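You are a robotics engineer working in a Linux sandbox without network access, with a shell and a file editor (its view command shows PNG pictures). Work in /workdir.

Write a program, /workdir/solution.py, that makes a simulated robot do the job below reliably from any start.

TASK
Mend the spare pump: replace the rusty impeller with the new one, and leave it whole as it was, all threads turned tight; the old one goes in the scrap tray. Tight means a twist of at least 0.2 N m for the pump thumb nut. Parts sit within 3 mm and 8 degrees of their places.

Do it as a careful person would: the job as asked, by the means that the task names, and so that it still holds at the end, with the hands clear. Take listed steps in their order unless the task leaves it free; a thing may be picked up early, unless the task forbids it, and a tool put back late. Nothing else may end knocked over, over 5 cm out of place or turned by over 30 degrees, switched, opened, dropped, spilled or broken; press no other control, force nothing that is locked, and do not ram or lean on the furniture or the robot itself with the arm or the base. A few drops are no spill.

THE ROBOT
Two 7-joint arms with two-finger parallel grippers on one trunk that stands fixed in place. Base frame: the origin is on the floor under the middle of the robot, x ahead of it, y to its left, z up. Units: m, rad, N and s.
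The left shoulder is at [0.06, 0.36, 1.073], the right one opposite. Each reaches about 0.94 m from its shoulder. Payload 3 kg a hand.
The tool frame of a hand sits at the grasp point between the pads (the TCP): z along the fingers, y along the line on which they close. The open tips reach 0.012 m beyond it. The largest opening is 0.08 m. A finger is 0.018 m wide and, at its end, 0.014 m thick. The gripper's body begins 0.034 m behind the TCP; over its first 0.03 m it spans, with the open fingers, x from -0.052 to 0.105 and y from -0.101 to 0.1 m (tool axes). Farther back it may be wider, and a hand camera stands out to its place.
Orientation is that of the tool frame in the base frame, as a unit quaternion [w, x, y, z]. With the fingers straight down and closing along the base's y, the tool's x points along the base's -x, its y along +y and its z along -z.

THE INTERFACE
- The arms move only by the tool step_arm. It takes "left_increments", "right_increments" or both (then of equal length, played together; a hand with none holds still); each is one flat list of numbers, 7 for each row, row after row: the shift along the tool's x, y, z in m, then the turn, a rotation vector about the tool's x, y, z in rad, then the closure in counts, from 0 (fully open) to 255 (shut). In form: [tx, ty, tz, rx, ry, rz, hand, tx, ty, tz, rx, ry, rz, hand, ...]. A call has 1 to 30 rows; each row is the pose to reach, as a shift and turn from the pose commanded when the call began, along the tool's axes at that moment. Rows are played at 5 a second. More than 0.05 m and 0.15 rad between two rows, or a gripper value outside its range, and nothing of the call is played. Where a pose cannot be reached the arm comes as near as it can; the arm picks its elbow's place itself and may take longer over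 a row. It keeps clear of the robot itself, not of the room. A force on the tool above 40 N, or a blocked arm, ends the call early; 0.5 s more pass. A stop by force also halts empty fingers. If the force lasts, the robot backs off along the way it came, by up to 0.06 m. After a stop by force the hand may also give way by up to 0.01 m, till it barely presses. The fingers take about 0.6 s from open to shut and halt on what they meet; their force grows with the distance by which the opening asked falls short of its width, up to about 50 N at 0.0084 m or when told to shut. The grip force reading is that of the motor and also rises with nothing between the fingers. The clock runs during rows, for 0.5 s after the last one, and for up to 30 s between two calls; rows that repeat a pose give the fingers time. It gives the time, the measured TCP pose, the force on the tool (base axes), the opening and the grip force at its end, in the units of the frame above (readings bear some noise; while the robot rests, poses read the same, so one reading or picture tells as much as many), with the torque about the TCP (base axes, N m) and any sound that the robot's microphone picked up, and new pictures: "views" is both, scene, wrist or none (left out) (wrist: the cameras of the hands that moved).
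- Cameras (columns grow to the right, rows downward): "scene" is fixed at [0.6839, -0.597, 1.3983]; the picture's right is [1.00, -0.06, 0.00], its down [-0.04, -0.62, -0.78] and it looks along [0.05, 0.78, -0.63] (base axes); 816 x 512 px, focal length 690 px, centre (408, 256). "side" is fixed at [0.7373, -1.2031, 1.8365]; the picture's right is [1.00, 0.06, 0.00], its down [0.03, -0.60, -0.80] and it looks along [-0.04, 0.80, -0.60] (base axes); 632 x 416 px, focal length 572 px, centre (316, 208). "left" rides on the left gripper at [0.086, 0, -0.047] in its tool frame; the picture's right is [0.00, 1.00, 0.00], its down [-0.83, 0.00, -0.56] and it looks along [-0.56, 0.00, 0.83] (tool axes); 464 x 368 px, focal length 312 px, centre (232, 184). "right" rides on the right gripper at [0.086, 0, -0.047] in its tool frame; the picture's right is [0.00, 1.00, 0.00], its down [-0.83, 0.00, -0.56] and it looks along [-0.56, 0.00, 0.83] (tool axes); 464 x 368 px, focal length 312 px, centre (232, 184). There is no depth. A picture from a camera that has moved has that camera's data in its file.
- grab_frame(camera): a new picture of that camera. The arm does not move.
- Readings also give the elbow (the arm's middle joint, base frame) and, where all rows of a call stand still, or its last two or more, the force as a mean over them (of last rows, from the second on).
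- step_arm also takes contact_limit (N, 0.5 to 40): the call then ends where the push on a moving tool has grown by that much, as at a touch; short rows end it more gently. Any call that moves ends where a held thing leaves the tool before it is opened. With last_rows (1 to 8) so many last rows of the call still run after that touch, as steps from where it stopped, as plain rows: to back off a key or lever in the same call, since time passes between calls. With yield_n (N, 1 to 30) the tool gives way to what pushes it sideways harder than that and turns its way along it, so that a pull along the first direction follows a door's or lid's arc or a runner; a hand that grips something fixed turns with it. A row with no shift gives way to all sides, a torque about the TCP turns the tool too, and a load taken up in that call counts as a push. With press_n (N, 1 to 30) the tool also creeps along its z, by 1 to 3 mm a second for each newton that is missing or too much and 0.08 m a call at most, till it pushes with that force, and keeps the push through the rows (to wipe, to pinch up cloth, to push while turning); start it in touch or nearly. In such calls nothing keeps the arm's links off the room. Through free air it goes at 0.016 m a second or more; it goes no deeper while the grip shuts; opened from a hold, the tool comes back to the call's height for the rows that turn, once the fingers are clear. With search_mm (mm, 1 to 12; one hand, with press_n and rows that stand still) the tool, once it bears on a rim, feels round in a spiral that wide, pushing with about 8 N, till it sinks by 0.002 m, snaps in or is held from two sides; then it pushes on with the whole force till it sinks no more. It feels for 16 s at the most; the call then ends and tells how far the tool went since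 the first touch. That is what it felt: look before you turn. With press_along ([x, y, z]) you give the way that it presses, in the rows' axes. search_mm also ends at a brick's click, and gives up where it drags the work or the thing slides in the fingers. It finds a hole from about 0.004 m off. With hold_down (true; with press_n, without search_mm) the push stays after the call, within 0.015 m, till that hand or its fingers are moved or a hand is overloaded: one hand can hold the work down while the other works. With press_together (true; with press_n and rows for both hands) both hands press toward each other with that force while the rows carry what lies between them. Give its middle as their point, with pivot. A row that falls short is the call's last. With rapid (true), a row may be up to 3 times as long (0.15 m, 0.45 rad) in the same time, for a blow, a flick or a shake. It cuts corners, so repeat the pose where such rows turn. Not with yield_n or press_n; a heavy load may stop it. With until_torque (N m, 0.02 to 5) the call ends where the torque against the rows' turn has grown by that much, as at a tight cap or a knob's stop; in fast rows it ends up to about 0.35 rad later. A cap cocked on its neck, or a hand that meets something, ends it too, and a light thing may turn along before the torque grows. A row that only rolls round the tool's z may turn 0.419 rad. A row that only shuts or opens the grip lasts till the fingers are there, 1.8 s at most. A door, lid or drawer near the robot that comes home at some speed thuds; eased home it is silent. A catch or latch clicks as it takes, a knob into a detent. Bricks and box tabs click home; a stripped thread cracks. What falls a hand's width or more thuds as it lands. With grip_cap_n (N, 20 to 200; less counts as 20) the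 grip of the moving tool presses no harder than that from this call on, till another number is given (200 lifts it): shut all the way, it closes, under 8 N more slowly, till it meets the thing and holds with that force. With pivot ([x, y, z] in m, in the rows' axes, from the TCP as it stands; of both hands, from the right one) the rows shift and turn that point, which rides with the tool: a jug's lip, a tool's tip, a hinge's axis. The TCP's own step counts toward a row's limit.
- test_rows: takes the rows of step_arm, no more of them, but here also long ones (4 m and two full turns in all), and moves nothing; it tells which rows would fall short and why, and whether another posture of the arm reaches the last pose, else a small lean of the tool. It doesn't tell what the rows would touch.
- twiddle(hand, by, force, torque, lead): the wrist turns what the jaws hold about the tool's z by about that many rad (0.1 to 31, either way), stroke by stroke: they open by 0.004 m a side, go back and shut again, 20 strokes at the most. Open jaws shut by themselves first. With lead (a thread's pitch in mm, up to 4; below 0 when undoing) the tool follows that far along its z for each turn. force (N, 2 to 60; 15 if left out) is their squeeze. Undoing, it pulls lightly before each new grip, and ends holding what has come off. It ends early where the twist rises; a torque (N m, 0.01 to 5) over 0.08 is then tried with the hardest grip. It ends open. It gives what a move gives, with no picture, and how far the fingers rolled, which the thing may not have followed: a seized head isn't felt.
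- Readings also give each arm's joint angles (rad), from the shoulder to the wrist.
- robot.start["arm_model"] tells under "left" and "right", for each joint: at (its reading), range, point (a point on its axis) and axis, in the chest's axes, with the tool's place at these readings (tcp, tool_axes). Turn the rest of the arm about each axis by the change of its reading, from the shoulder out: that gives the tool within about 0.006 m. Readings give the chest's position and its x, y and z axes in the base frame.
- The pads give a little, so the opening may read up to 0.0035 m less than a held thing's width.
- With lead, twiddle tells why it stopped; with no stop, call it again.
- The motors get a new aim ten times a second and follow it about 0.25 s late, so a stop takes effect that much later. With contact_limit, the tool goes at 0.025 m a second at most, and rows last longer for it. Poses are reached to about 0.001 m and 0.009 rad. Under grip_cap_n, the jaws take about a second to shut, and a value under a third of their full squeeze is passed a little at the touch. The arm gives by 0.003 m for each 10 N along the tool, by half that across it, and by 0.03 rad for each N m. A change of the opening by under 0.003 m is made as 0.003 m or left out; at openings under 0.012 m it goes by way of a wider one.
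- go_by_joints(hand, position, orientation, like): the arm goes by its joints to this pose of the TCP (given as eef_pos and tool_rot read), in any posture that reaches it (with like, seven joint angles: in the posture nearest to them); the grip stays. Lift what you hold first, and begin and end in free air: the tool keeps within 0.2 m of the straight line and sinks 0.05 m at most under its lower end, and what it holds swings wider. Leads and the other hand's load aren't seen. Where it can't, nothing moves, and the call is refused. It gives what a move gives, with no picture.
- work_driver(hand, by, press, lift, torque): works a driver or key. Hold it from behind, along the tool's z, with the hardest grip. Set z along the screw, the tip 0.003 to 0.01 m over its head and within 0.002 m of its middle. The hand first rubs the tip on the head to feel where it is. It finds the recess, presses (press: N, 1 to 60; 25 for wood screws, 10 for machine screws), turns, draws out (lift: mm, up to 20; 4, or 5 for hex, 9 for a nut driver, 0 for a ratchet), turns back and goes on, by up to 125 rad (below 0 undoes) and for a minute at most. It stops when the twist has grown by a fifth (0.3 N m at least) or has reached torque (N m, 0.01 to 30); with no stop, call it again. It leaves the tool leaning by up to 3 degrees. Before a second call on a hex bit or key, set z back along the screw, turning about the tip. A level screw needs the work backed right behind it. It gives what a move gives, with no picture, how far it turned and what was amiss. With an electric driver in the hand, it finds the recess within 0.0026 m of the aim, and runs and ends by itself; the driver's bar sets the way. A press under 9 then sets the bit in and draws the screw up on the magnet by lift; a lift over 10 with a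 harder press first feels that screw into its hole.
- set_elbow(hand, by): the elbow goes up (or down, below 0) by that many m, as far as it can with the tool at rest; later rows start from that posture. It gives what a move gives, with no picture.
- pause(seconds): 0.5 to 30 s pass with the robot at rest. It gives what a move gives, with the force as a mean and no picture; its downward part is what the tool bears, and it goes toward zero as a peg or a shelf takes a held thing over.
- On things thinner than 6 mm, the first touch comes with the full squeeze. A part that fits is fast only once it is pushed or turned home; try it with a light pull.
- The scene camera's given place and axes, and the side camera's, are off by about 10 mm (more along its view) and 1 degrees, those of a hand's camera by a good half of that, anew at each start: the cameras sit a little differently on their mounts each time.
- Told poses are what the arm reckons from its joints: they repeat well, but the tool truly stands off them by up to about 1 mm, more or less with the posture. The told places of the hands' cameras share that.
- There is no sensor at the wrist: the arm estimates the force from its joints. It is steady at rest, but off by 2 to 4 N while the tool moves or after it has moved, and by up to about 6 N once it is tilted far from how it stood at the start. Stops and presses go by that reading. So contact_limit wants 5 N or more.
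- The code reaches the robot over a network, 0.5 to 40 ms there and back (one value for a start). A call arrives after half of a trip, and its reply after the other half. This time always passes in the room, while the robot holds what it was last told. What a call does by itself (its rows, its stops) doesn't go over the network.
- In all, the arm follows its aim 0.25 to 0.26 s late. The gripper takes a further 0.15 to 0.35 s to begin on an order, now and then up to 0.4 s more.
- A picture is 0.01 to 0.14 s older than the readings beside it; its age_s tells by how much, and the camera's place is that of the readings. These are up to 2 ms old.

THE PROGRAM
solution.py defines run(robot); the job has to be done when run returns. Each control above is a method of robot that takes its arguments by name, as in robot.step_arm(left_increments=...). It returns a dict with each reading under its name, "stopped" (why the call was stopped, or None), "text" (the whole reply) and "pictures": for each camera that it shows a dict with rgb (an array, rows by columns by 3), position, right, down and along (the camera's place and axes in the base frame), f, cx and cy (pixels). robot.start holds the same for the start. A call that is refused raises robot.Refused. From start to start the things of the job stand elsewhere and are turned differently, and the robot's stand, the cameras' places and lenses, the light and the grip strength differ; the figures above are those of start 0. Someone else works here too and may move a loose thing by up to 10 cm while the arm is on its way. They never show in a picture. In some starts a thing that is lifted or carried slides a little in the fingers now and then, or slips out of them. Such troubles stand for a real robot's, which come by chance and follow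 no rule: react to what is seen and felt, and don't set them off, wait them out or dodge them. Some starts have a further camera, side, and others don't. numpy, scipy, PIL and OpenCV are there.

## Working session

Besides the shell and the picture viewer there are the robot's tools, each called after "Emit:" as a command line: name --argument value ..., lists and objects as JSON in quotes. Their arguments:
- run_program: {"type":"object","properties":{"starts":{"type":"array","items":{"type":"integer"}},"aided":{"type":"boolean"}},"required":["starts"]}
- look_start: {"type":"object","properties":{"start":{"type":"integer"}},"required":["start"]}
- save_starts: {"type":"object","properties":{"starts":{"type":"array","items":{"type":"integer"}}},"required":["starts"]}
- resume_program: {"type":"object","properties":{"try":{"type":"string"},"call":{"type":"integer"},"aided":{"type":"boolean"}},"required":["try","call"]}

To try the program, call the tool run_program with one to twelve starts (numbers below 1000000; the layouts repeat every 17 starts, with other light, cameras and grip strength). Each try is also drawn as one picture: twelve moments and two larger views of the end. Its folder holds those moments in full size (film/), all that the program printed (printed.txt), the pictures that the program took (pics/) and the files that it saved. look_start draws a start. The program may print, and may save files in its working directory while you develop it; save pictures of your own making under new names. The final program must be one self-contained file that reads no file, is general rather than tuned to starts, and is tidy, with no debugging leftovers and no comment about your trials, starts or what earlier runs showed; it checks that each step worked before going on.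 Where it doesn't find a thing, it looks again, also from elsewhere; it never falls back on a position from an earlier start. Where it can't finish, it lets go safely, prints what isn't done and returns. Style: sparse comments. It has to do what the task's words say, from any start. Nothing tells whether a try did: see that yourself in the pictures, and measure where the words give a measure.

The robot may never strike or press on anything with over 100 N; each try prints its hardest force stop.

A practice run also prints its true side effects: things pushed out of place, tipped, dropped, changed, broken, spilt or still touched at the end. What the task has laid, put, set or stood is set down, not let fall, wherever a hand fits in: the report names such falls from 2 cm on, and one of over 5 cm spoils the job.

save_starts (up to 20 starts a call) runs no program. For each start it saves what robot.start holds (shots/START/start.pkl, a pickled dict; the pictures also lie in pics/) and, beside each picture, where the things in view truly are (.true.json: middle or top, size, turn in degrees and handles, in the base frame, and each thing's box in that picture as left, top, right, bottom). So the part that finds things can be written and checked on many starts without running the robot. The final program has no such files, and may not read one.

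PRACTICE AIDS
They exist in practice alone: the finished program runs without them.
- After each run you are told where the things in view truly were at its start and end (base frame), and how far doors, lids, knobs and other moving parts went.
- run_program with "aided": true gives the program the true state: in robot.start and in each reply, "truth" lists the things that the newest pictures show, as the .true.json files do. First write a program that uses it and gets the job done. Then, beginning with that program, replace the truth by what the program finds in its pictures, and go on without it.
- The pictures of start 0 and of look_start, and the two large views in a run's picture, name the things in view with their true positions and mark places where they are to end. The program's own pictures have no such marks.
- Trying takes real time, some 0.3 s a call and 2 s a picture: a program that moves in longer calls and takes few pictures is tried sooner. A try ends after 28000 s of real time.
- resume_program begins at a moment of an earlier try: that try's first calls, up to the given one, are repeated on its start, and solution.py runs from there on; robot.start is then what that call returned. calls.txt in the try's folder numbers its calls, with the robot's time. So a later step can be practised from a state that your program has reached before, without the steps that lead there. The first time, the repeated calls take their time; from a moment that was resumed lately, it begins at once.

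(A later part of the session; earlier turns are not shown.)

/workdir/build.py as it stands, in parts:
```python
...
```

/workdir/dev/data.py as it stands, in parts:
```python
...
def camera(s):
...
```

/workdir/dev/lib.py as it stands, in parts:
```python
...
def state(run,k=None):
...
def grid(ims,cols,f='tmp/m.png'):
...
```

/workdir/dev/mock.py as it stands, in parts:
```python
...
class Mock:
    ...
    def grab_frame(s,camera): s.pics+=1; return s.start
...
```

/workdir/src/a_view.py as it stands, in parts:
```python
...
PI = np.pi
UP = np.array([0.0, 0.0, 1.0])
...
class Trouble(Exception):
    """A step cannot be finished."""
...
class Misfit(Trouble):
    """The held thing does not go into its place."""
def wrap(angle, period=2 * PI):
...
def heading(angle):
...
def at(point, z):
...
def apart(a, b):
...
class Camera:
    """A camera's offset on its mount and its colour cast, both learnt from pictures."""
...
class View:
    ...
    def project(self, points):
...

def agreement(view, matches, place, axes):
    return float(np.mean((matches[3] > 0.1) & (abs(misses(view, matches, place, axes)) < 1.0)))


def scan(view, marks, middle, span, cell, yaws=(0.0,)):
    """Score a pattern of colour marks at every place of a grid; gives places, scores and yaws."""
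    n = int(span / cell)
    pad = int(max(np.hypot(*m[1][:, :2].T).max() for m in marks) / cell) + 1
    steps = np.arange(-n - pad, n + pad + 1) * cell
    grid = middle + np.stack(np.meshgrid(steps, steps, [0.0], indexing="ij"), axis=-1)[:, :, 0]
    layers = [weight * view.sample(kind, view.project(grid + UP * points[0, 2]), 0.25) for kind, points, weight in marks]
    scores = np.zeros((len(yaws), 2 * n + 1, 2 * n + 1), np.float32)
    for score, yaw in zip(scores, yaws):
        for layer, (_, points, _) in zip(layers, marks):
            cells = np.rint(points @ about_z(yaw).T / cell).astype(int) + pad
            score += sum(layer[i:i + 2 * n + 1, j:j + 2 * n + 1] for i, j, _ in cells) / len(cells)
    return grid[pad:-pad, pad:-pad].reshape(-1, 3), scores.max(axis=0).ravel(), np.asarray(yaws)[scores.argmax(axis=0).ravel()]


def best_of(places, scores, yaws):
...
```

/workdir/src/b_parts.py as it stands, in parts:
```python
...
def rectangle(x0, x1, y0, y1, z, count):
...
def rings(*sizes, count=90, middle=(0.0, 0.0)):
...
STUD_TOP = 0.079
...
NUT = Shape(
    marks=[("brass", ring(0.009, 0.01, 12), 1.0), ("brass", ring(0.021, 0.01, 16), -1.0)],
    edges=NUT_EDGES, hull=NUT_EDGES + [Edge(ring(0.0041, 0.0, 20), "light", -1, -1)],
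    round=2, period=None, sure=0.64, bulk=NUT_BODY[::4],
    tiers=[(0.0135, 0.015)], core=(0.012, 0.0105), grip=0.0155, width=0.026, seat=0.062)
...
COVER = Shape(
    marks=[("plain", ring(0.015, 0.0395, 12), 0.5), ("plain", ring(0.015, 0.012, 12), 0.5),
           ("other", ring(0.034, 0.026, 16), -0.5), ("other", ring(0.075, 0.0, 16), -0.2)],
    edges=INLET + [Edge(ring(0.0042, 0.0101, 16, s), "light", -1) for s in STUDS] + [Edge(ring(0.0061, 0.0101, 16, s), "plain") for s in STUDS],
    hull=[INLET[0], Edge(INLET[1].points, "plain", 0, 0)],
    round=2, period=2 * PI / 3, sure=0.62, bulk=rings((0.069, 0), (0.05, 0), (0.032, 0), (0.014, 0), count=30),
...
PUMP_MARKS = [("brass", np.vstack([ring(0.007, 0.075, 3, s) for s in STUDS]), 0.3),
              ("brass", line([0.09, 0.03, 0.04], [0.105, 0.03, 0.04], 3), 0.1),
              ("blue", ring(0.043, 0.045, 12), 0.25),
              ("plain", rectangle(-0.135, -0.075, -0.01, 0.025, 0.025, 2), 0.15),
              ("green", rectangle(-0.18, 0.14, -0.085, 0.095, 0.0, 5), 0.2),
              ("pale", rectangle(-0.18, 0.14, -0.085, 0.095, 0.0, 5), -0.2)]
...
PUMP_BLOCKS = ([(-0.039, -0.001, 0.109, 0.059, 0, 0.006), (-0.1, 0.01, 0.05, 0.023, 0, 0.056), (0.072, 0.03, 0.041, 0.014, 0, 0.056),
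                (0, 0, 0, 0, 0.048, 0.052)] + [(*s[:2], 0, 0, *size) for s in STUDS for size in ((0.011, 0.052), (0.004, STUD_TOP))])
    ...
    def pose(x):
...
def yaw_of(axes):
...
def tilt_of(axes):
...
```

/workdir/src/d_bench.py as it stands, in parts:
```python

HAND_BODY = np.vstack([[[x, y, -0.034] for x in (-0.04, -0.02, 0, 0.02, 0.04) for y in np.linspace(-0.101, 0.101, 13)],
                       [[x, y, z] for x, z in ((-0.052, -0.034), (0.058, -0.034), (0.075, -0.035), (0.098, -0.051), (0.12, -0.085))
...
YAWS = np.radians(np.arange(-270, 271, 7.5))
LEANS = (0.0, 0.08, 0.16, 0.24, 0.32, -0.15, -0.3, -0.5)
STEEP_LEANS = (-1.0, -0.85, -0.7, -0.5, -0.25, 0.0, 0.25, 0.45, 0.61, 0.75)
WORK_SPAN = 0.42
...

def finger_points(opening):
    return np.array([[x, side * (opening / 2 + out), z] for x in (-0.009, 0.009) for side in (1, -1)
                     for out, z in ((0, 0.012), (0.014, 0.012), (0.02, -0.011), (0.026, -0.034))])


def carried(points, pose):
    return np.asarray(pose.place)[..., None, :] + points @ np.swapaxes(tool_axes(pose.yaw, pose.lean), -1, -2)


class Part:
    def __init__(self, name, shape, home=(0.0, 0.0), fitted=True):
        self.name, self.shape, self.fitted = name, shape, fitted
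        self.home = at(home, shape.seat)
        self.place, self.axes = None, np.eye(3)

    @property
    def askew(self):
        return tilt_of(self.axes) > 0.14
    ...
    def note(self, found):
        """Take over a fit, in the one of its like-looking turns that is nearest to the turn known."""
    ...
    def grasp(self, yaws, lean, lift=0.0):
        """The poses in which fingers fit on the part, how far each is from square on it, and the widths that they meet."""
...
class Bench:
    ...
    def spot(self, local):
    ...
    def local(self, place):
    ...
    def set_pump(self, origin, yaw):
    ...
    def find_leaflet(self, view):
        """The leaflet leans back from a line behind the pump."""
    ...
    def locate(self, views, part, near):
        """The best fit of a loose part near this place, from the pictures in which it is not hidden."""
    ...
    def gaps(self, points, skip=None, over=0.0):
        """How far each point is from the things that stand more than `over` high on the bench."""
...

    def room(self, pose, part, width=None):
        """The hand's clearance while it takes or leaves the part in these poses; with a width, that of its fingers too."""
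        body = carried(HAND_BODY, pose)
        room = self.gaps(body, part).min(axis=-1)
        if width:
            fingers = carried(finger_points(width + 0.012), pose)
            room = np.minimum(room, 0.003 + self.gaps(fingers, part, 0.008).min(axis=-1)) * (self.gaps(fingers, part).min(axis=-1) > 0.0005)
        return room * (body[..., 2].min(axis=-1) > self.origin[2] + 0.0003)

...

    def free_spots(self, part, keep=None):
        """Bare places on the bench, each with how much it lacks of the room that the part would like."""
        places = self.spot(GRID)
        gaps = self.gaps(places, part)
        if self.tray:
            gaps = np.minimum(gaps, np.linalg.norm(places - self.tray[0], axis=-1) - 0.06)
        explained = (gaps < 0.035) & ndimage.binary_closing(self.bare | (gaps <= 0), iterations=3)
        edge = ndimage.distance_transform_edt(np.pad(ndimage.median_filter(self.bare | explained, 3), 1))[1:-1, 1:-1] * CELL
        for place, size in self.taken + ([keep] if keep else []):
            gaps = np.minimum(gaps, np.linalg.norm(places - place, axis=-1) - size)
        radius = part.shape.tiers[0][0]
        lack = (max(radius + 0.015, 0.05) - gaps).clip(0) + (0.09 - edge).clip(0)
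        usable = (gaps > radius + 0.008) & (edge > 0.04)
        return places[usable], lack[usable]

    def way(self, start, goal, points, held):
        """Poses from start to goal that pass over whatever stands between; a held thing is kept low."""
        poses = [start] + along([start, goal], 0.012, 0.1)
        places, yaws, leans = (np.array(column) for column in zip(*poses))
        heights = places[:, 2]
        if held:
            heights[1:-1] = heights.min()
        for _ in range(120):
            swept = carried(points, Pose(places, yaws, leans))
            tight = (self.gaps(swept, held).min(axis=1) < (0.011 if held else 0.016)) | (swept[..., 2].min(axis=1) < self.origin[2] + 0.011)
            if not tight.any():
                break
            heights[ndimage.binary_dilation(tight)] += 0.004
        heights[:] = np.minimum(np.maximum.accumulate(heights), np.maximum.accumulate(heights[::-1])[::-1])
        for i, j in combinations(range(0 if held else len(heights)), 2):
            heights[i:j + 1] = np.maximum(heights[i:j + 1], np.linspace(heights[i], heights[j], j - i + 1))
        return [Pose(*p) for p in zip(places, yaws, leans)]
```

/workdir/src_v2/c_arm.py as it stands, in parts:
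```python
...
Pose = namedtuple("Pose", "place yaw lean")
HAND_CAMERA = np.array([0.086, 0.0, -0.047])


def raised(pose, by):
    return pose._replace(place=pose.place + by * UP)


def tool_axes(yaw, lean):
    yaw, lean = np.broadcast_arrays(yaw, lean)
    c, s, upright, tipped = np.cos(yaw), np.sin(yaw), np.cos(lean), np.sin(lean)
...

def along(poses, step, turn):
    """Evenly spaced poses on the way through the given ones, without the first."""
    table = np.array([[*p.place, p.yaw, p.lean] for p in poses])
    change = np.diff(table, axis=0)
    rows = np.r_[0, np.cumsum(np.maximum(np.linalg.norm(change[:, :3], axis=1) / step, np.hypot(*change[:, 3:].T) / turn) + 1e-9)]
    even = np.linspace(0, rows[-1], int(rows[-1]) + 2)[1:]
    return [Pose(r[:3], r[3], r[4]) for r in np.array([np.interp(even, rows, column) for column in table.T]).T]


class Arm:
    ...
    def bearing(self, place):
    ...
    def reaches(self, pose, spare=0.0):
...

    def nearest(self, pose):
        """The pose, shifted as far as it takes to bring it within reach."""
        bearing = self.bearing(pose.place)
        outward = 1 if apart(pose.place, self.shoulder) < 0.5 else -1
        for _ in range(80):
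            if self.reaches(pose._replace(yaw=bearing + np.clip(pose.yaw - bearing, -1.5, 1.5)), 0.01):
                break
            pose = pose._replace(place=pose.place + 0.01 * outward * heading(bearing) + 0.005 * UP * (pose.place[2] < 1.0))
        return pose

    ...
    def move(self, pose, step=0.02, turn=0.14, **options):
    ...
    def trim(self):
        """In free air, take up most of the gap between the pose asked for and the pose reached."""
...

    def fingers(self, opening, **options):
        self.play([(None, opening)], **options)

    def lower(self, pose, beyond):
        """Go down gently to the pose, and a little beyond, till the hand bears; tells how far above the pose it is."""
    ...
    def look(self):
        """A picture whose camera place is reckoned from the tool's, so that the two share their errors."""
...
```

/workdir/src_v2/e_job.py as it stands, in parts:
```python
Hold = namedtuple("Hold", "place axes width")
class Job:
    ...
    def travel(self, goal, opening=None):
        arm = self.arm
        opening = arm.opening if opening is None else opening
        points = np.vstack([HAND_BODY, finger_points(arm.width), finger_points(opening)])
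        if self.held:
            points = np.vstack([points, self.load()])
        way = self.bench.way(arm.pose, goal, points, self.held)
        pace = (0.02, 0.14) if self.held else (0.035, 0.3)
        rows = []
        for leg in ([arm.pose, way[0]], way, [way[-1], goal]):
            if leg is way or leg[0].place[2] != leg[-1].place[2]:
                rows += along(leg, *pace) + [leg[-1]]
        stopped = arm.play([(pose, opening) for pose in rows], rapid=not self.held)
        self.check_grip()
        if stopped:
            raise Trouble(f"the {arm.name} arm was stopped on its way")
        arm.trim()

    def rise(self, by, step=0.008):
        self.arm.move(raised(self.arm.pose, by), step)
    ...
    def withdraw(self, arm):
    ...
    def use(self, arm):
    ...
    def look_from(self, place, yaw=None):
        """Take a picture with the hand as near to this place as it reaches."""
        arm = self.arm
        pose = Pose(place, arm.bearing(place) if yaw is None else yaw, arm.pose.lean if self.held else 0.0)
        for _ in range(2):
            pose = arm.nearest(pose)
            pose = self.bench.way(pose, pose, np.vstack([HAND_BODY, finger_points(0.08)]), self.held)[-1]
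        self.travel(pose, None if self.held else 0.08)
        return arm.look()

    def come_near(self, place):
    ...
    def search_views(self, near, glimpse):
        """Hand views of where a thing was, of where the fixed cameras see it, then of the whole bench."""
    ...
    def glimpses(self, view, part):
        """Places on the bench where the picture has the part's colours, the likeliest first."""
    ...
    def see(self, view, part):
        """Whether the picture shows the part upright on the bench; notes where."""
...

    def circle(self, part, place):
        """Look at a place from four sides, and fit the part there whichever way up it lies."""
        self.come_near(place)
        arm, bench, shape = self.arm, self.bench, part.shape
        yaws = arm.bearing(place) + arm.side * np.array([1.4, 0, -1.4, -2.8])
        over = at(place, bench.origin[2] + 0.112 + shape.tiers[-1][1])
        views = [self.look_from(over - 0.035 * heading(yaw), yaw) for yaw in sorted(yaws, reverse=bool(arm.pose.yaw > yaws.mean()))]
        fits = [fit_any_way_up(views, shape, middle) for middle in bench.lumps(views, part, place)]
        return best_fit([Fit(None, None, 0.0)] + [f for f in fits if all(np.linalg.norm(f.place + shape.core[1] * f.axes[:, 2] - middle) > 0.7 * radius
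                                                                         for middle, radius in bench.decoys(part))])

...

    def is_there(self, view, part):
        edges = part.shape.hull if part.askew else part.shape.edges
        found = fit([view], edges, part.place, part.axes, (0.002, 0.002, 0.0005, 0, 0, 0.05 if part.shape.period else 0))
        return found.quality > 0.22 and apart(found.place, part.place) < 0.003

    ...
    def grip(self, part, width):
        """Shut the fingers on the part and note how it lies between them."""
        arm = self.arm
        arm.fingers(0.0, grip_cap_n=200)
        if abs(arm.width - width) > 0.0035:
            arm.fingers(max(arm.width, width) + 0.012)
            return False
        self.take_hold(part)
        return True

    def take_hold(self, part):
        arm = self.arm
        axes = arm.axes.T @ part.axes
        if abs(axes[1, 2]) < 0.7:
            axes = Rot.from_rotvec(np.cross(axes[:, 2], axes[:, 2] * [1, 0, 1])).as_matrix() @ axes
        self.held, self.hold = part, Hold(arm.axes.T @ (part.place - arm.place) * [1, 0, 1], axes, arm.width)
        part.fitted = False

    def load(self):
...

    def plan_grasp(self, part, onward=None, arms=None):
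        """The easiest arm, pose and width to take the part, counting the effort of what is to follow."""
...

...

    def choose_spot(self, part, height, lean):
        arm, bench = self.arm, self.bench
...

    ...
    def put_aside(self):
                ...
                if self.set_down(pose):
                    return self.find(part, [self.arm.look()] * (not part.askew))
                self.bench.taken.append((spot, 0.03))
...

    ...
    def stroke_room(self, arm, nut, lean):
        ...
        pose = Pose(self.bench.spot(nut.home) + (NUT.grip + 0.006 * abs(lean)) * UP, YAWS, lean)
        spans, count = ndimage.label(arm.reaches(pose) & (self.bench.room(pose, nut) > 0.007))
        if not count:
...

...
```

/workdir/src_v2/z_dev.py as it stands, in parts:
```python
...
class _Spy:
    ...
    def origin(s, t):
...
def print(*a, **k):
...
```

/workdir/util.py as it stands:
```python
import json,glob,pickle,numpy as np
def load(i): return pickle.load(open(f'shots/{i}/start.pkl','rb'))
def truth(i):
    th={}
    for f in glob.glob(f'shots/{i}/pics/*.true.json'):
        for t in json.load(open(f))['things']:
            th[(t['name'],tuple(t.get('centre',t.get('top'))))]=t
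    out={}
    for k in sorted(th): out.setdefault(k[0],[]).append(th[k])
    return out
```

View /workdir/tmp/m.png

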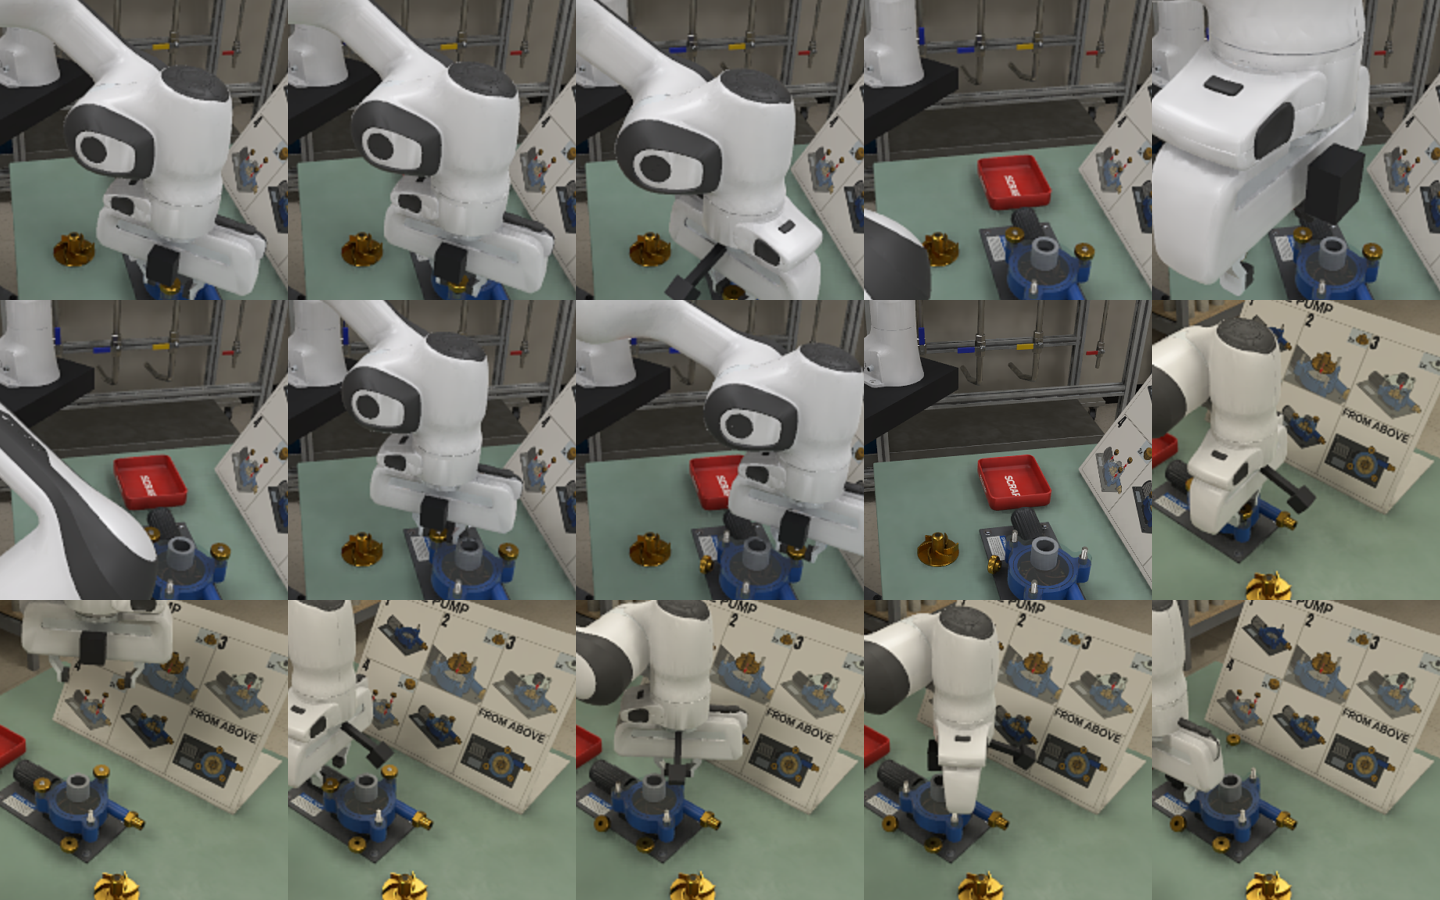

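```bash
cd /workdir && cat > exp/hand.py <<'E'

def _EXPERIMENT(job, k):
    spy = job.robot; R, L = job.arms
    for a in job.arms: job.withdraw(a)
    L.move(Pose(np.array([0.45, 0.15, 1.15]), -PI / 2, 0.9), 0.04, 0.14)
    out = []
    for yaw in (0, PI / 2, PI, -PI / 2):
        R.move(Pose(np.array([0.45, -0.12, 1.05]), yaw, 0), 0.04, 0.3, rapid=True)
        out.append((spy.grab_frame(camera="left")["pictures"]["left"], R.place, R.axes))
    _pk.dump(out, open("hand.pkl", "wb"))
    L.move(L.rest, 0.045, 0.3, rapid=True)
    def say(t): print(t, R.reply["time_s"], R.reply["right_elbow"], R.reply["right_joint angles"], ((R.place - R.pose.place) * 1000).round(1))
    P = np.array([0.68, -0.25, 0.92])
    for yaw, lean in ((0, 0), (3.4, 0), (-1.5, 0), (0, 0), (-0.7, 0.61), (1.5, 0.61), (-1.3, -0.85)):
        R.move(Pose(P, yaw, lean), 0.04, 0.3, rapid=True); say((yaw, lean))
        if lean:
            R.reply = spy.set_elbow(hand="right", by=0.3); say("elbow"); print(R.reply["text"].split("\n")[0][:200], R.reply["stopped"])
            R.move(raised(R.pose, -0.03), 0.005); say("down")
    raise SystemExit
E
python3 build.py exp=exp/hand.py
```

```text
1503 lines
```

Emit:
run_program --starts '[2]' --aided true

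```text
start 2: the program ran to its end; ended at 49 s after 25 calls; force stops 0; side effects: none; picture: runs/019_start2/film.png
truly, at the start (base frame, m): new impeller middle [0.596, -0.216, 0.758], turned -163.0 degrees; clear pump cover middle [0.669, -0.095, 0.812], turned -45.0 degrees; pump thumb nut middle [0.702, -0.062, 0.809], turned -45.0 degrees; pump thumb nut middle [0.605, -0.088, 0.809], turned -45.0 degrees; pump thumb nut middle [0.676, -0.159, 0.809], turned -45.0 degrees; rusty impeller middle [0.661, -0.103, 0.791], turned -45.0 degrees; scrap top [0.495, 0.099, 0.744], turned -45.0 degrees; scrap tray middle [0.495, 0.099, 0.755], turned -45.0 degrees; leaflet middle [0.796, 0.118, 0.873], turned -44.0 degrees
truly, at the end (base frame, m): new impeller middle [0.596, -0.216, 0.758], turned -163.0 degrees; clear pump cover middle [0.669, -0.095, 0.812], turned -45.0 degrees; pump thumb nut middle [0.702, -0.062, 0.809], turned -45.0 degrees; pump thumb nut middle [0.605, -0.088, 0.809], turned -45.0 degrees; pump thumb nut middle [0.676, -0.159, 0.809], turned -45.0 degrees; rusty impeller middle [0.661, -0.103, 0.791], turned -45.0 degrees; scrap top [0.495, 0.099, 0.744], turned -45.0 degrees; steel top platen middle [0.933, -0.495, 0.77], turned -45.0 degrees; leaflet middle [0.796, 0.118, 0.873], turned -44.0 degrees; scrap tray middle [0.495, 0.099, 0.755], turned -45.0 degrees
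(0, 0) 23.3 [0.268, -0.3629, 1.3252] [-0.15, 0.447, 0.353, 1.894, -0.206, 0.836, 0.304] [0.1 0.4 0.2]
(3.4, 0) 26.3 [0.2838, -0.4481, 1.294] [-0.656, 0.654, 0.939, 1.866, -0.644, 0.955, -2.834] [0.1 0.7 0.5]
(-1.5, 0) 30.2 [0.2629, -0.3371, 1.328] [0.061, 0.422, 0.122, 1.897, -0.065, 0.826, 1.721] [0.5 0.1 0.5]
(0, 0) 32.0 [0.268, -0.3612, 1.3249] [-0.14, 0.445, 0.34, 1.892, -0.195, 0.838, 0.297] [0.4 0.4 0.4]
(-0.7, 0.61) 33.5 [0.236, -0.294, 1.34] [0.48, 0.363, -0.272, 2.1, -0.937, 0.49, 1.744] [-0.7  0.5  1.1]
elbow 34.3 [0.236, -0.294, 1.34] [0.478, 0.363, -0.271, 2.098, -0.935, 0.49, 1.74] [-0.6  0.3  0.8]
time_s: 34.3 None
down 36.3 [0.2511, -0.285, 1.3269] [0.487, 0.429, -0.288, 2.084, -0.977, 0.449, 1.805] [0.4 0.4 0.9]
(1.5, 0.61) 38.9 [0.2682, -0.591, 1.1741] [-1.098, 1.183, 1.33, 1.943, -0.716, 0.831, -1.065] [ 0.1 -0.2  0.1]
elbow 41.0 [0.2682, -0.4099, 1.3201] [-0.435, 0.483, 0.536, 1.958, 0.543, 0.764, -1.859] [0.2 0.3 0.5]
time_s: 41.0 None
down 43.0 [0.2809, -0.411, 1.308] [-0.403, 0.538, 0.506, 1.957, 0.555, 0.717, -1.892] [0.4 0.5 0.2]
(-1.3, -0.85) 45.9 [0.3051, -0.353, 1.2889] [0.072, 0.595, -0.127, 1.686, 0.895, 1.346, 0.822] [0.6 0.2 0.4]
elbow 46.7 [0.305, -0.3531, 1.288] [0.07, 0.597, -0.127, 1.684, 0.894, 1.347, 0.82] [0.6 0.  0.2]
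time_s: 46.7 None
down 48.6 [0.316, -0.3529, 1.2759] [0.066, 0.646, -0.119, 1.681, 0.908, 1.316, 0.785] [ 0.4 -0.2  0.5]
```

```bash
cd /workdir && python3 - <<'E'
import sys; sys.path[:0]=['dev']
from lib import *
ims=[]
cam=Camera(); vars(cam).update(state('018_start2')['arms'][1]['camera'])
for k,(p,P,A) in enumerate(pickle.load(open('runs/019_start2/hand.pkl','rb'))):
    v=View(p,cam); res=.0004
    U,Z=np.meshgrid(np.arange(-.14,.14,res),np.arange(-.17,.03,res))
    G=P+U[...,None]*A[:,k%2]+Z[...,None]*A[:,2]
    im=cv2.remap(np.ascontiguousarray(p['rgb'][...,::-1]),v.project(G).astype(np.float32),None,cv2.INTER_CUBIC)
    for u in np.arange(-.14,.14,.02):
        for z in np.arange(-.16,.03,.02): cv2.circle(im,(round((u+.14)/res),round((z+.17)/res)),4 if abs(u)+abs(z)<1e-6 else 2,(0,0,255),-1)
    ims.append(im); print((v.place-P)@A)
grid(ims,2)
E
```

```text
[-0.00627616  0.37074351 -0.06631432]
[-0.36996692 -0.00526908 -0.06623421]
[ 0.00751559 -0.37049686 -0.0670157 ]
[ 0.3712586   0.00296842 -0.06443538]
```

View /workdir/tmp/m.png

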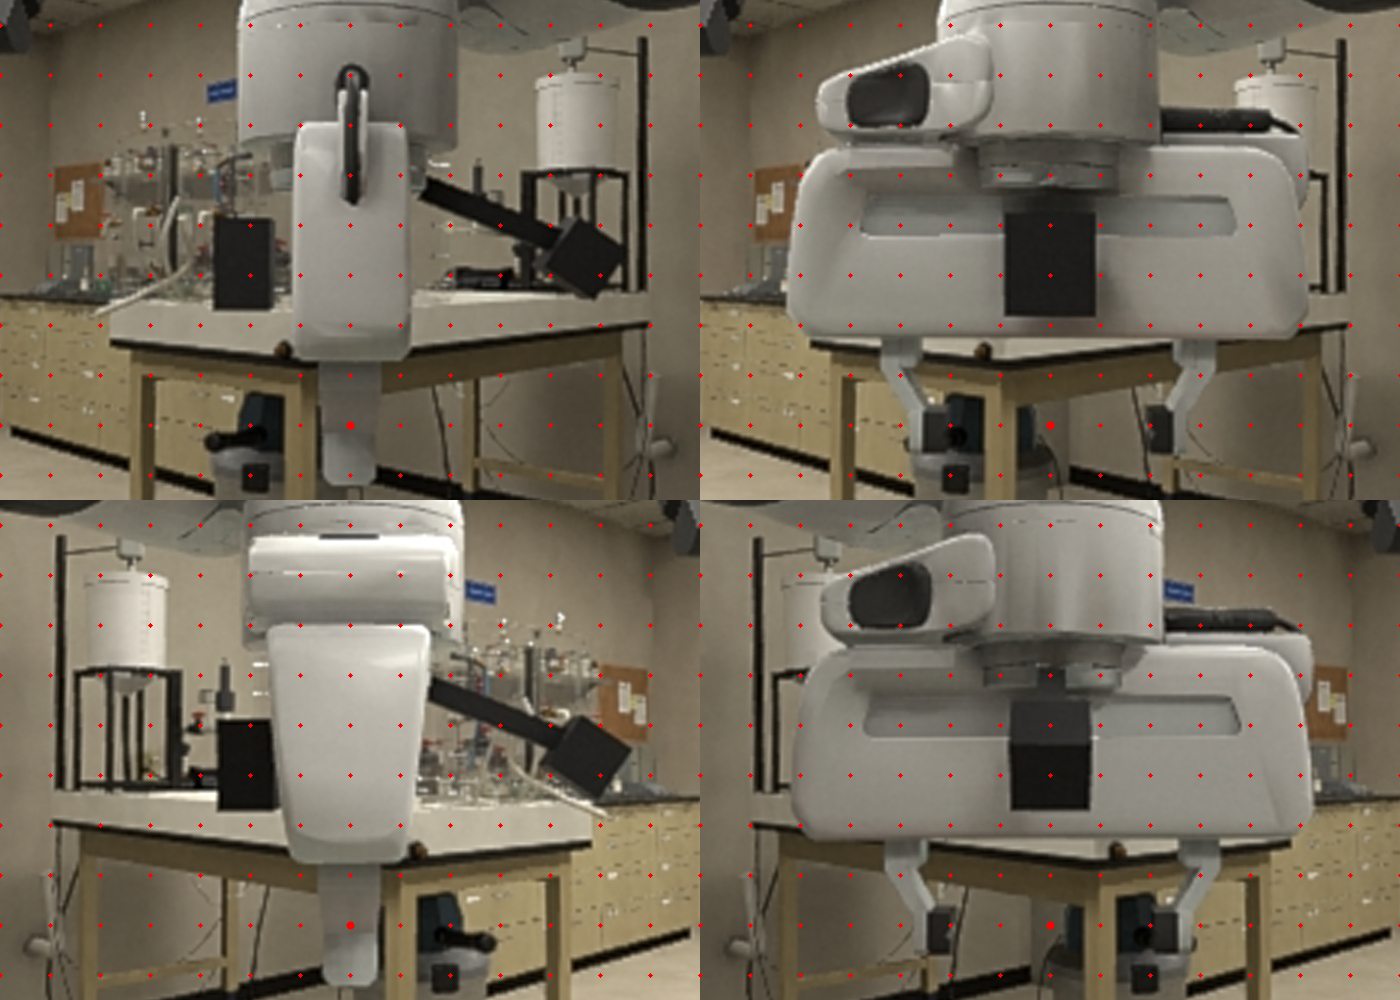

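```bash
cd /workdir && cat > dev/ed.py <<'E'
def sub(p,*pairs):
    p='/workdir/src/'+p; s=open(p).read()
    for old,new in zip(pairs[::2],pairs[1::2]):
        if isinstance(old,tuple):
            i=s.index(old[0]); j=s.index(old[1],i); s=s[:i]+new+s[j:]
        else:
            assert s.count(old)==1,(s.count(old),old); s=s.replace(old,new)
    open(p,'w').write(s)
E
python3 - <<'E'
import sys; sys.path[:0]=['dev']
from ed import sub
sub('a_view.py',("def agreement","def scan"),"")
sub('c_arm.py',
'''HAND_CAMERA = np.array([0.086, 0.0, -0.047])
''','''HAND_CAMERA = np.array([0.086, 0.0, -0.047])
# Points on the gripper's body, on the box and the camera at its sides, and round the wrist.
HAND_BODY = np.array([[side * x, y, z] for side in (1, -1) for x, z in ((0.007, -0.034), (0.02, -0.034), (0.026, -0.06), (0.033, -0.09))
                      for y in np.linspace(-0.102, 0.102, 21)]
                     + [[x, y, z] for y in (-0.016, -0.005, 0.005, 0.016)
                        for x, z in ((-0.052, -0.082), (-0.052, -0.064), (-0.052, -0.046), (-0.038, -0.046), (0.055, -0.075),
                                     (0.075, -0.062), (0.086, -0.056), (0.097, -0.051), (0.11, -0.07))])
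WRIST = rings((0.07, -0.15), (0.1, -0.15), (0.125, -0.15), count=24)
''',
'''def along(poses''','''def finger_points(opening):
    return np.array([[x, side * (opening / 2 + out), z] for x in (-0.009, 0, 0.009) for side in (1, -1)
                     for out, z in ((0, 0.012), (0.013, 0.012), (0, -0.008), (0.018, -0.008), (0.012, -0.023), (0.026, -0.023))])


def carried(points, pose):
    return np.asarray(pose.place)[..., None, :] + points @ np.swapaxes(tool_axes(pose.yaw, pose.lean), -1, -2)


def along(poses''',
'''    def nearest(self, pose):''','''    def outline(self, pose):
        """Points on the hand and on the wrist, which bulges back along the arm and to its left."""
        bulge = self.bearing(pose.place) + 2.2 - pose.yaw
        wrist = WRIST + 0.04 * np.stack([-np.cos(bulge), np.sin(bulge), 0 * bulge], axis=-1)[..., None, :]
        return np.concatenate([carried(HAND_BODY, pose), carried(wrist, pose)], axis=-2)

    def nearest(self, pose):''',
'''    def fingers(self, opening''','''    def raise_elbow(self):
        with suppress(self.robot.Refused):
            self.reply = self.robot.set_elbow(hand=self.name, by=0.3)

    def fingers(self, opening''')
sub('d_bench.py',
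("HAND_BODY = ","YAWS = "),"",
"STEEP_LEANS = (-1.0, -0.85, -0.7, -0.5, -0.25, 0.0, 0.25, 0.45, 0.61, 0.75)","STEEP_LEANS = (-0.68, -0.8, -0.9, -1.0, 0.46, 0.61, 0.75)",
("def finger_points","class Part"),"",
("    def room(self","    def free_spots"),'''    def room(self, arm, pose, part, width=None):
        """The hand's clearance while it takes or leaves the part in these poses; with a width, that of its fingers too."""
        body = arm.outline(pose)
        room = self.gaps(body, part).min(axis=-1)
        if width:
            fingers = carried(finger_points(width + 0.012), pose)
            room = np.minimum(room, 0.003 + self.gaps(fingers, part, 0.008).min(axis=-1)) * (self.gaps(fingers, part).min(axis=-1) > 0.0005)
        return room * (body[..., 2].min(axis=-1) > self.origin[2] + 0.0003)

    def effort(self, arm, pose, part, width=None):
        within = arm.reaches(pose)
        room = self.room(arm, pose, part, width) if within.any() else 0.0 * within
        effort = 0.1 * abs(pose.yaw - arm.bearing(pose.place)) + 40 * (0.025 - room).clip(0) + (0.3 if part.askew else 2) * abs(pose.lean)
        return np.where(within & (room > 0.004), effort + 0.1 * ~arm.reaches(pose, 0.01), np.inf)

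''',
'''    def way(self, start, goal, points, held):''','''    def way(self, arm, start, goal, points, held):''',
'''            swept = carried(points, Pose(places, yaws, leans))
            tight = (self.gaps(swept, held).min(axis=1) < (0.011 if held else 0.016))''','''            poses = Pose(places, yaws, leans)
            swept = np.concatenate([arm.outline(poses), carried(points, poses)], axis=1)
            tight = (self.gaps(swept, held).min(axis=1) < (0.011 if held else 0.02))''')
sub('e_job.py',
"np.vstack([HAND_BODY, finger_points(arm.width), finger_points(opening)])","np.vstack([finger_points(arm.width), finger_points(opening)])",
"self.bench.way(arm.pose, goal","self.bench.way(arm, arm.pose, goal",
'''            raise Trouble(f"the {arm.name} arm was stopped on its way")
''','''            raise Trouble(f"the {arm.name} arm was stopped on its way")
        if abs(goal.lean) > 0.35:
            arm.raise_elbow()
''',
"self.bench.way(pose, pose, np.vstack([HAND_BODY, finger_points(0.08)]), self.held)","self.bench.way(arm, pose, pose, finger_points(0.08), self.held)",
"self.bench.room(pose, nut)","self.bench.room(arm, pose, nut)",
("    def circle(self","    def is_there"),'''    def circle(self, part, place, back):
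        """Look at a place from four sides, and fit the part there whichever way up it lies."""
        self.come_near(place)
        arm = self.arm
        yaws = arm.bearing(place) + arm.side * np.array([1.4, 0, -1.4, -2.8])
        over = at(place, self.bench.origin[2] + 0.105 + 1.5 * part.shape.tiers[-1][1])
        views = [self.look_from(over - back * heading(yaw), yaw) for yaw in sorted(yaws, reverse=bool(arm.pose.yaw > yaws.mean()))]
        return self.bench.locate(views, part, place)

    def find(self, part, views=()):
        if any(self.see(view, part) for view in views):
            return
        if part.place is not None:
            part.place = at(part.middle, self.bench.origin[2])
        for sure in (part.shape.sure, 0.85 * part.shape.sure):
            views = self.search_views(part.place, lambda v: next(iter(self.glimpses(v, part)), None))
            tried = []
            for place in chain([part.place], (place for view in views for place in self.glimpses(view, part))):
                if place is None or len(tried) > 11 or any(apart(place, other) < 0.03 for other in tried):
                    continue
                tried.append(place)
                found = self.circle(part, place, 0.035)
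                if 0.65 * sure < found.quality <= sure:
                    found = self.circle(part, found.place, -0.01)
                if found.quality > sure:
                    return part.note(found)
        raise Trouble(f"the {part.name} was not found")

''',
'''        if abs(arm.width - width) > 0.0035:
''','''        if abs(arm.width - width) > 0.0035 and not (part.shape is NUT and part.askew and arm.width > 0.007):
''',
'''        if abs(axes[1, 2]) < 0.7:
            axes = Rot.from_rotvec(np.cross(axes[:, 2], axes[:, 2] * [1, 0, 1])).as_matrix() @ axes
        self.held, self.hold = part, Hold(arm.axes.T @ (part.place - arm.place) * [1, 0, 1], axes, arm.width)
''','''        squared = axes[:, 2] * ([0, 1, 0] if part.shape is NUT and arm.width < 0.02 else [1, 0, 1])
        axes = Rot.from_quat([*np.cross(axes[:, 2], squared), np.linalg.norm(squared) + axes[:, 2] @ squared + 1e-9]).as_matrix() @ axes
        middle = arm.axes.T @ (part.middle - arm.place) * [1, 0, 1]
        self.held, self.hold = part, Hold(middle - part.shape.core[1] * axes[:, 2], axes, arm.width)
''',
("    def plan_grasp","    def choose_spot"),'''    def plan_grasp(self, part, onward=None, arms=None, failed=()):
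        """The easiest arm, pose and width to take the part, counting the effort of what is to follow."""
        options = []
        for arm, lean, lift in product(arms or self.arms, LEANS if part.fitted else LEANS + STEEP_LEANS, (0.0, 0.006) if part.shape is NUT else (0.0,)):
            poses, skew, widths = part.grasp(YAWS, lean, lift)
            efforts = self.bench.effort(arm, poses, part, None if part.fitted else widths.max()) + 4 * skew + 50 * lift
            efforts[skew > 0.2] += 12 if part.shape is NUT else np.inf
            if part.askew:
                axis = part.axes[:, 2] @ tool_axes(YAWS, lean)
                level = np.arctan2(-axis[:, 0], -axis[:, 2])
                efforts += np.where(abs(axis[:, 1]) < 0.7, 0.5 * abs(level) + 3 * abs(level - np.clip(level, -0.85, 0.61)), 10)
            elif onward and np.isfinite(efforts.min()):
                efforts += min(onward(arm, lean), 10) if lean in LEANS else 10
            if part.shape is COVER:
                efforts += 0.3 * abs(wrap(YAWS - yaw_of(part.axes) - PI / 2))
            for pose in failed:
                efforts += 6 * np.exp(-(wrap(YAWS - pose.yaw) / 0.5) ** 2 - ((lean - pose.lean) / 0.3) ** 2)
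            k = efforts.argmin()
            options.append((efforts[k] + 0.3 * (arm is not self.arm), arm, Pose(poses.place[k], YAWS[k], lean), widths[k]))
        effort, *grasp = min(options, key=lambda option: option[0])
        if not np.isfinite(effort):
            raise Trouble(f"no hand can get at the {part.name}")
        return grasp

    def pick_up(self, part, onward=None):
        failed = []
        for _ in range(10):
            arm, pose, width = self.plan_grasp(part, onward, failed=failed)
            self.use(arm)
            expected, askew = part.place, part.askew
            self.travel(raised(pose, 0.05), width + 0.012)
            view = arm.look()
            flat = tilt_of(part.axes) < 0.07 and part.place[2] < self.bench.origin[2] + 0.003
            if not (flat and self.see(view, part) or self.is_there(view, part)):
                self.find(part)
                if np.linalg.norm(part.place - expected) < 0.003:
                    failed.append(pose)
                continue
            if np.linalg.norm(part.place - expected) > 0.003:
                continue
            pose = pose._replace(place=pose.place + part.place - expected)
            arm.move(raised(pose, 0.035), 0.01)
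            arm.trim()
            if arm.lower(pose, 0) < 0.003 and (askew or self.is_there(arm.look(), part)) and self.grip(part, width):
                high = part.foot - self.bench.origin[2]
                self.rise(max(0.015, (STUD_TOP + 0.005 - high) * (high > 0.02)), 0.005)
                if askew or pose.lean in STEEP_LEANS:
                    raise Misfit(f"the {part.name} has to be stood in the open first")
                return
            self.rise(0.05, 0.015)
            self.find(part, [arm.look()] if flat else [])
            if np.linalg.norm(part.place - expected) < 0.003:
                failed.append(pose)
        raise Trouble(f"the {part.name} could not be picked up")

''',
"[self.arm.look()] * (not part.askew)","[] if part.askew else [self.arm.look()]")
E
cat > dev/access.py <<'E'
from lib import *
from mock import Mock, load, truth
import time
def job(i,k=1):
    st=load(i); T=truth(i); c=at(T['rusty impeller'][0]['centre'],.74); y=np.radians(T['rusty impeller'][0]['yaw'])
    j=Job(Mock(st)); b=j.bench; b.set_pump(c,y)
    v=View(st['pictures']['scene'],Camera()); p,_,_=best_of(*scan(v,PUMP_MARKS,c,.1,.002,[y])); v.place=v.place+c-p; b.find_leaflet(v)
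    b.tray=at(T['scrap tray'][0]['centre'],.74),y; j.new.place=at(T['new impeller'][0]['centre'],.74)
    return j
if __name__=='__main__':
    rng=np.random.default_rng(int(sys.argv[1])); J=[job(i) for i in range(17)]; out=[]; t=time.time()
    while time.time()-t<float(sys.argv[2]):
        i=rng.integers(17); j=J[i]; b=j.bench; b.set_pump(b.origin,b.yaw); k=rng.integers(3); n=j.nuts[k]
        for q in j.nuts[:k]: q.place=None
        loc=np.array([rng.uniform(-.13,.15),rng.uniform(-.11,.13),0]); P=b.spot(loc)
        g=b.gaps(P+.01*UP,n,.008)
        if not .0135<g<.05: continue
        z=.006*(b.gaps(P+.001*UP,n)<1e-6); kind=rng.choice([0,90,180])
        n.axes=Rot.from_rotvec(np.radians(kind)*heading(rng.uniform(0,7))).as_matrix(); n.place=P+UP*(z+{0:.0105,90:.0134,180:.0045}[kind])-.0105*n.axes[:,2]
        try: a,p,w=j.plan_grasp(n); r=(a.name,p.yaw-b.yaw,p.lean,float(n.grasp(p.yaw,p.lean)[1]))
        except Trouble: r=None
        out.append((i,k,loc,kind,g,r))
    pickle.dump(out,open(f'tmp/acc{sys.argv[1]}.pkl','wb'))
E
cat > dev/accplot.py <<'E'
from lib import *
O=sum((pickle.load(open(f'tmp/acc{k}.pkl','rb')) for k in (0,1)),[])
im=np.full((760,1000,3),255,np.uint8); px=lambda p:(int(500+p[0]*3000),int(410-p[1]*3000))
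for x,y,l,w,r,t in PUMP_BLOCKS:
    if r: cv2.circle(im,px((x,y)),int(r*3000),0,1)
    else: cv2.rectangle(im,px((x-l,y-w)),px((x+l,y+w)),0,1)
for i,k,loc,kind,g,r in O: cv2.drawMarker(im,px(loc),(0,0,255) if r is None else (255,0,0) if r[3]>.2 else (0,160,0),{0:cv2.MARKER_TRIANGLE_UP,90:cv2.MARKER_SQUARE,180:cv2.MARKER_TRIANGLE_DOWN}[kind],10,2)
cv2.imwrite('tmp/m.png',im)
for kind in (0,90,180): print(kind,[(sum(o[5] is not None for o in O if o[3]==kind and (o[2][1]>0)==s),sum(1 for o in O if o[3]==kind and (o[2][1]>0)==s)) for s in (False,True)])
E
(python3 dev/access.py 0 150 & python3 dev/access.py 1 150; wait); python3 dev/accplot.py
```

```text
0 [(163, 166), (61, 183)]
90 [(155, 158), (59, 196)]
180 [(132, 142), (37, 167)]
```

View /workdir/tmp/m.png

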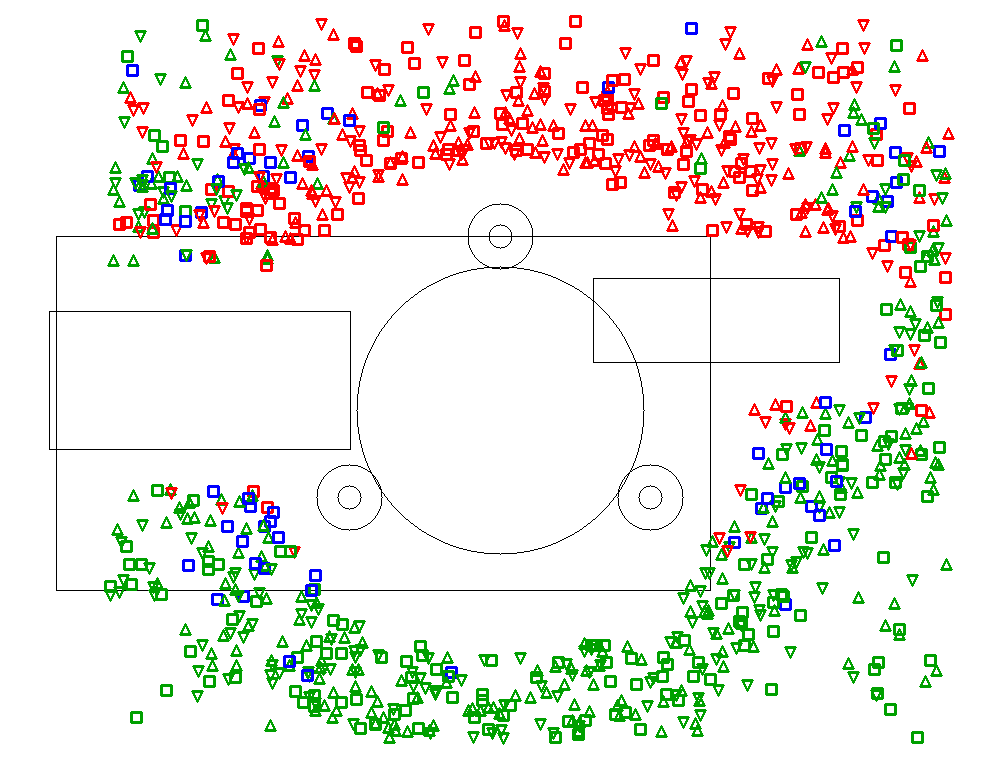

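```bash
cd /workdir && python3 - <<'E'
import sys; sys.path[:0]=['dev']
from access import *
for i in range(17):
    j=job(i); b=j.bench; T=truth(i); L=b.local(np.array(T['leaflet'][0]['centre']))
    P=b.spot([0.03,.09,.016])
    print(i,b.origin[:2].round(2),round(np.degrees(b.yaw)),'leaf',round(b.leaflet,3),L.round(3),T['leaflet'][0]['size'],[[l for l in sorted(LEANS) if a.reaches(Pose(P,a.bearing(P),l))][:1] for a in j.arms])
E
python3 dev/mock.py
```

```text
0|552s 221c 28p lf0.178|l0.00 292 (-0.14,-0.11)|l0.00 292 (-0.21,-0.11)|l0.00 292 (-0.28,-0.09)|l0.00 0 (-0.00,-0.15)|l|r|r|l|l|l
1|539s 216c 28p lf0.160|r0.00 292 (0.17,-0.10)|r0.00 292 (-0.20,-0.08)|r0.00 292 (0.15,-0.03)|r-0.00 0 (0.01,-0.15)|r|r|r|r|r|r
2|541s 216c 28p lf0.157|r-0.00 292 (0.17,-0.10)|r-0.00 292 (-0.21,-0.09)|r-0.00 292 (0.19,0.03)|r0.00 0 (-0.09,-0.15)|r|r|r|r|r|r
3|540s 216c 28p lf0.118|r-0.00 292 (0.18,-0.00)|r-0.00 292 (-0.14,-0.14)|r-0.00 292 (-0.19,-0.09)|r0.00 0 (-0.01,-0.14)|r|r|r|r|r|r
4|539s 216c 28p lf0.136|r-0.00 292 (0.18,-0.08)|r-0.00 292 (-0.19,-0.09)|r-0.00 292 (0.18,0.00)|r0.00 0 (0.01,-0.15)|r|r|r|r|r|r
5|590s 284c 28p lf0.103|r0.00 292 (0.19,-0.05)|r0.00 292 (-0.08,-0.14)|r0.00 90 (-0.15,-0.13)|r0.00 0 (0.10,-0.14)|l|r|r|r|r|r
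6|573s 266c 28p lf0.109|r0.00 292 (0.16,-0.03)|r0.00 292 (-0.19,-0.09)|r0.00 105 (0.23,-0.02)|r0.00 0 (0.10,-0.14)|r|r|r|r|r|r
7|542s 216c 28p lf0.130|r0.00 292 (0.15,-0.13)|r0.00 292 (-0.14,-0.14)|r0.00 292 (-0.19,-0.09)|r-0.00 0 (-0.01,-0.15)|r|r|r|r|r|r
8|575s 258c 28p lf0.112|r-0.00 292 (0.16,-0.03)|r-0.00 292 (-0.11,-0.14)|r-0.00 120 (-0.03,-0.14)|r0.00 0 (0.10,-0.14)|r|r0.08|r|r|r|r
9|582s 270c 28p lf0.133|r0.00 292 (0.21,-0.13)|r0.00 292 (-0.19,-0.09)|r0.24 98 (0.13,-0.04)|r0.00 0 (-0.07,-0.15)|r|r|r|r0.24|r|r
10|576s 258c 28p lf0.112|r0.00 292 (0.17,-0.10)|r0.00 292 (-0.12,-0.14)|r0.00 120 (0.23,-0.00)|r-0.00 0 (-0.01,-0.15)|r|r|r|r|r|r
11|583s 268c 28p lf0.106|l0.00 292 (-0.10,-0.11)|l0.00 292 (-0.18,-0.10)|l0.00 105 (-0.24,-0.14)|l0.00 0 (-0.00,-0.15)|l|r|r|r|r|r
12|541s 216c 28p lf0.127|r-0.00 292 (0.18,-0.08)|r-0.00 292 (-0.14,-0.14)|r-0.00 292 (0.19,0.03)|r0.00 0 (-0.01,-0.14)|r|r|r|r|r|r
13|542s 216c 28p lf0.139|r0.00 292 (0.15,-0.13)|r0.00 292 (-0.12,-0.14)|r0.00 292 (-0.19,-0.09)|r0.00 0 (-0.01,-0.15)|r|r|r|r|r|r
14|575s 278c 28p lf0.103|r0.00 292 (0.17,-0.10)|r0.00 292 (-0.16,-0.14)|r0.24 90 (0.12,-0.05)|r0.00 0 (-0.03,-0.15)|r|r|r|r0.24|r|r
15|589s 288c 28p lf0.097|r0.00 292 (0.16,-0.03)|r0.00 292 (-0.11,-0.14)|r0.08 90 (-0.03,-0.14)|r-0.00 0 (0.10,-0.14)|r|r|r|r|r|r
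16|541s 216c 28p lf0.148|r0.00 292 (0.12,-0.15)|r0.00 292 (-0.14,-0.14)|r0.00 292 (0.17,-0.02)|r-0.00 0 (-0.01,-0.15)|r|r|r|r|r|r
249.80759596824646Traceback (most recent call last):
  File "<stdin>", line 4, in <module>
KeyError: 'leaflet'
```

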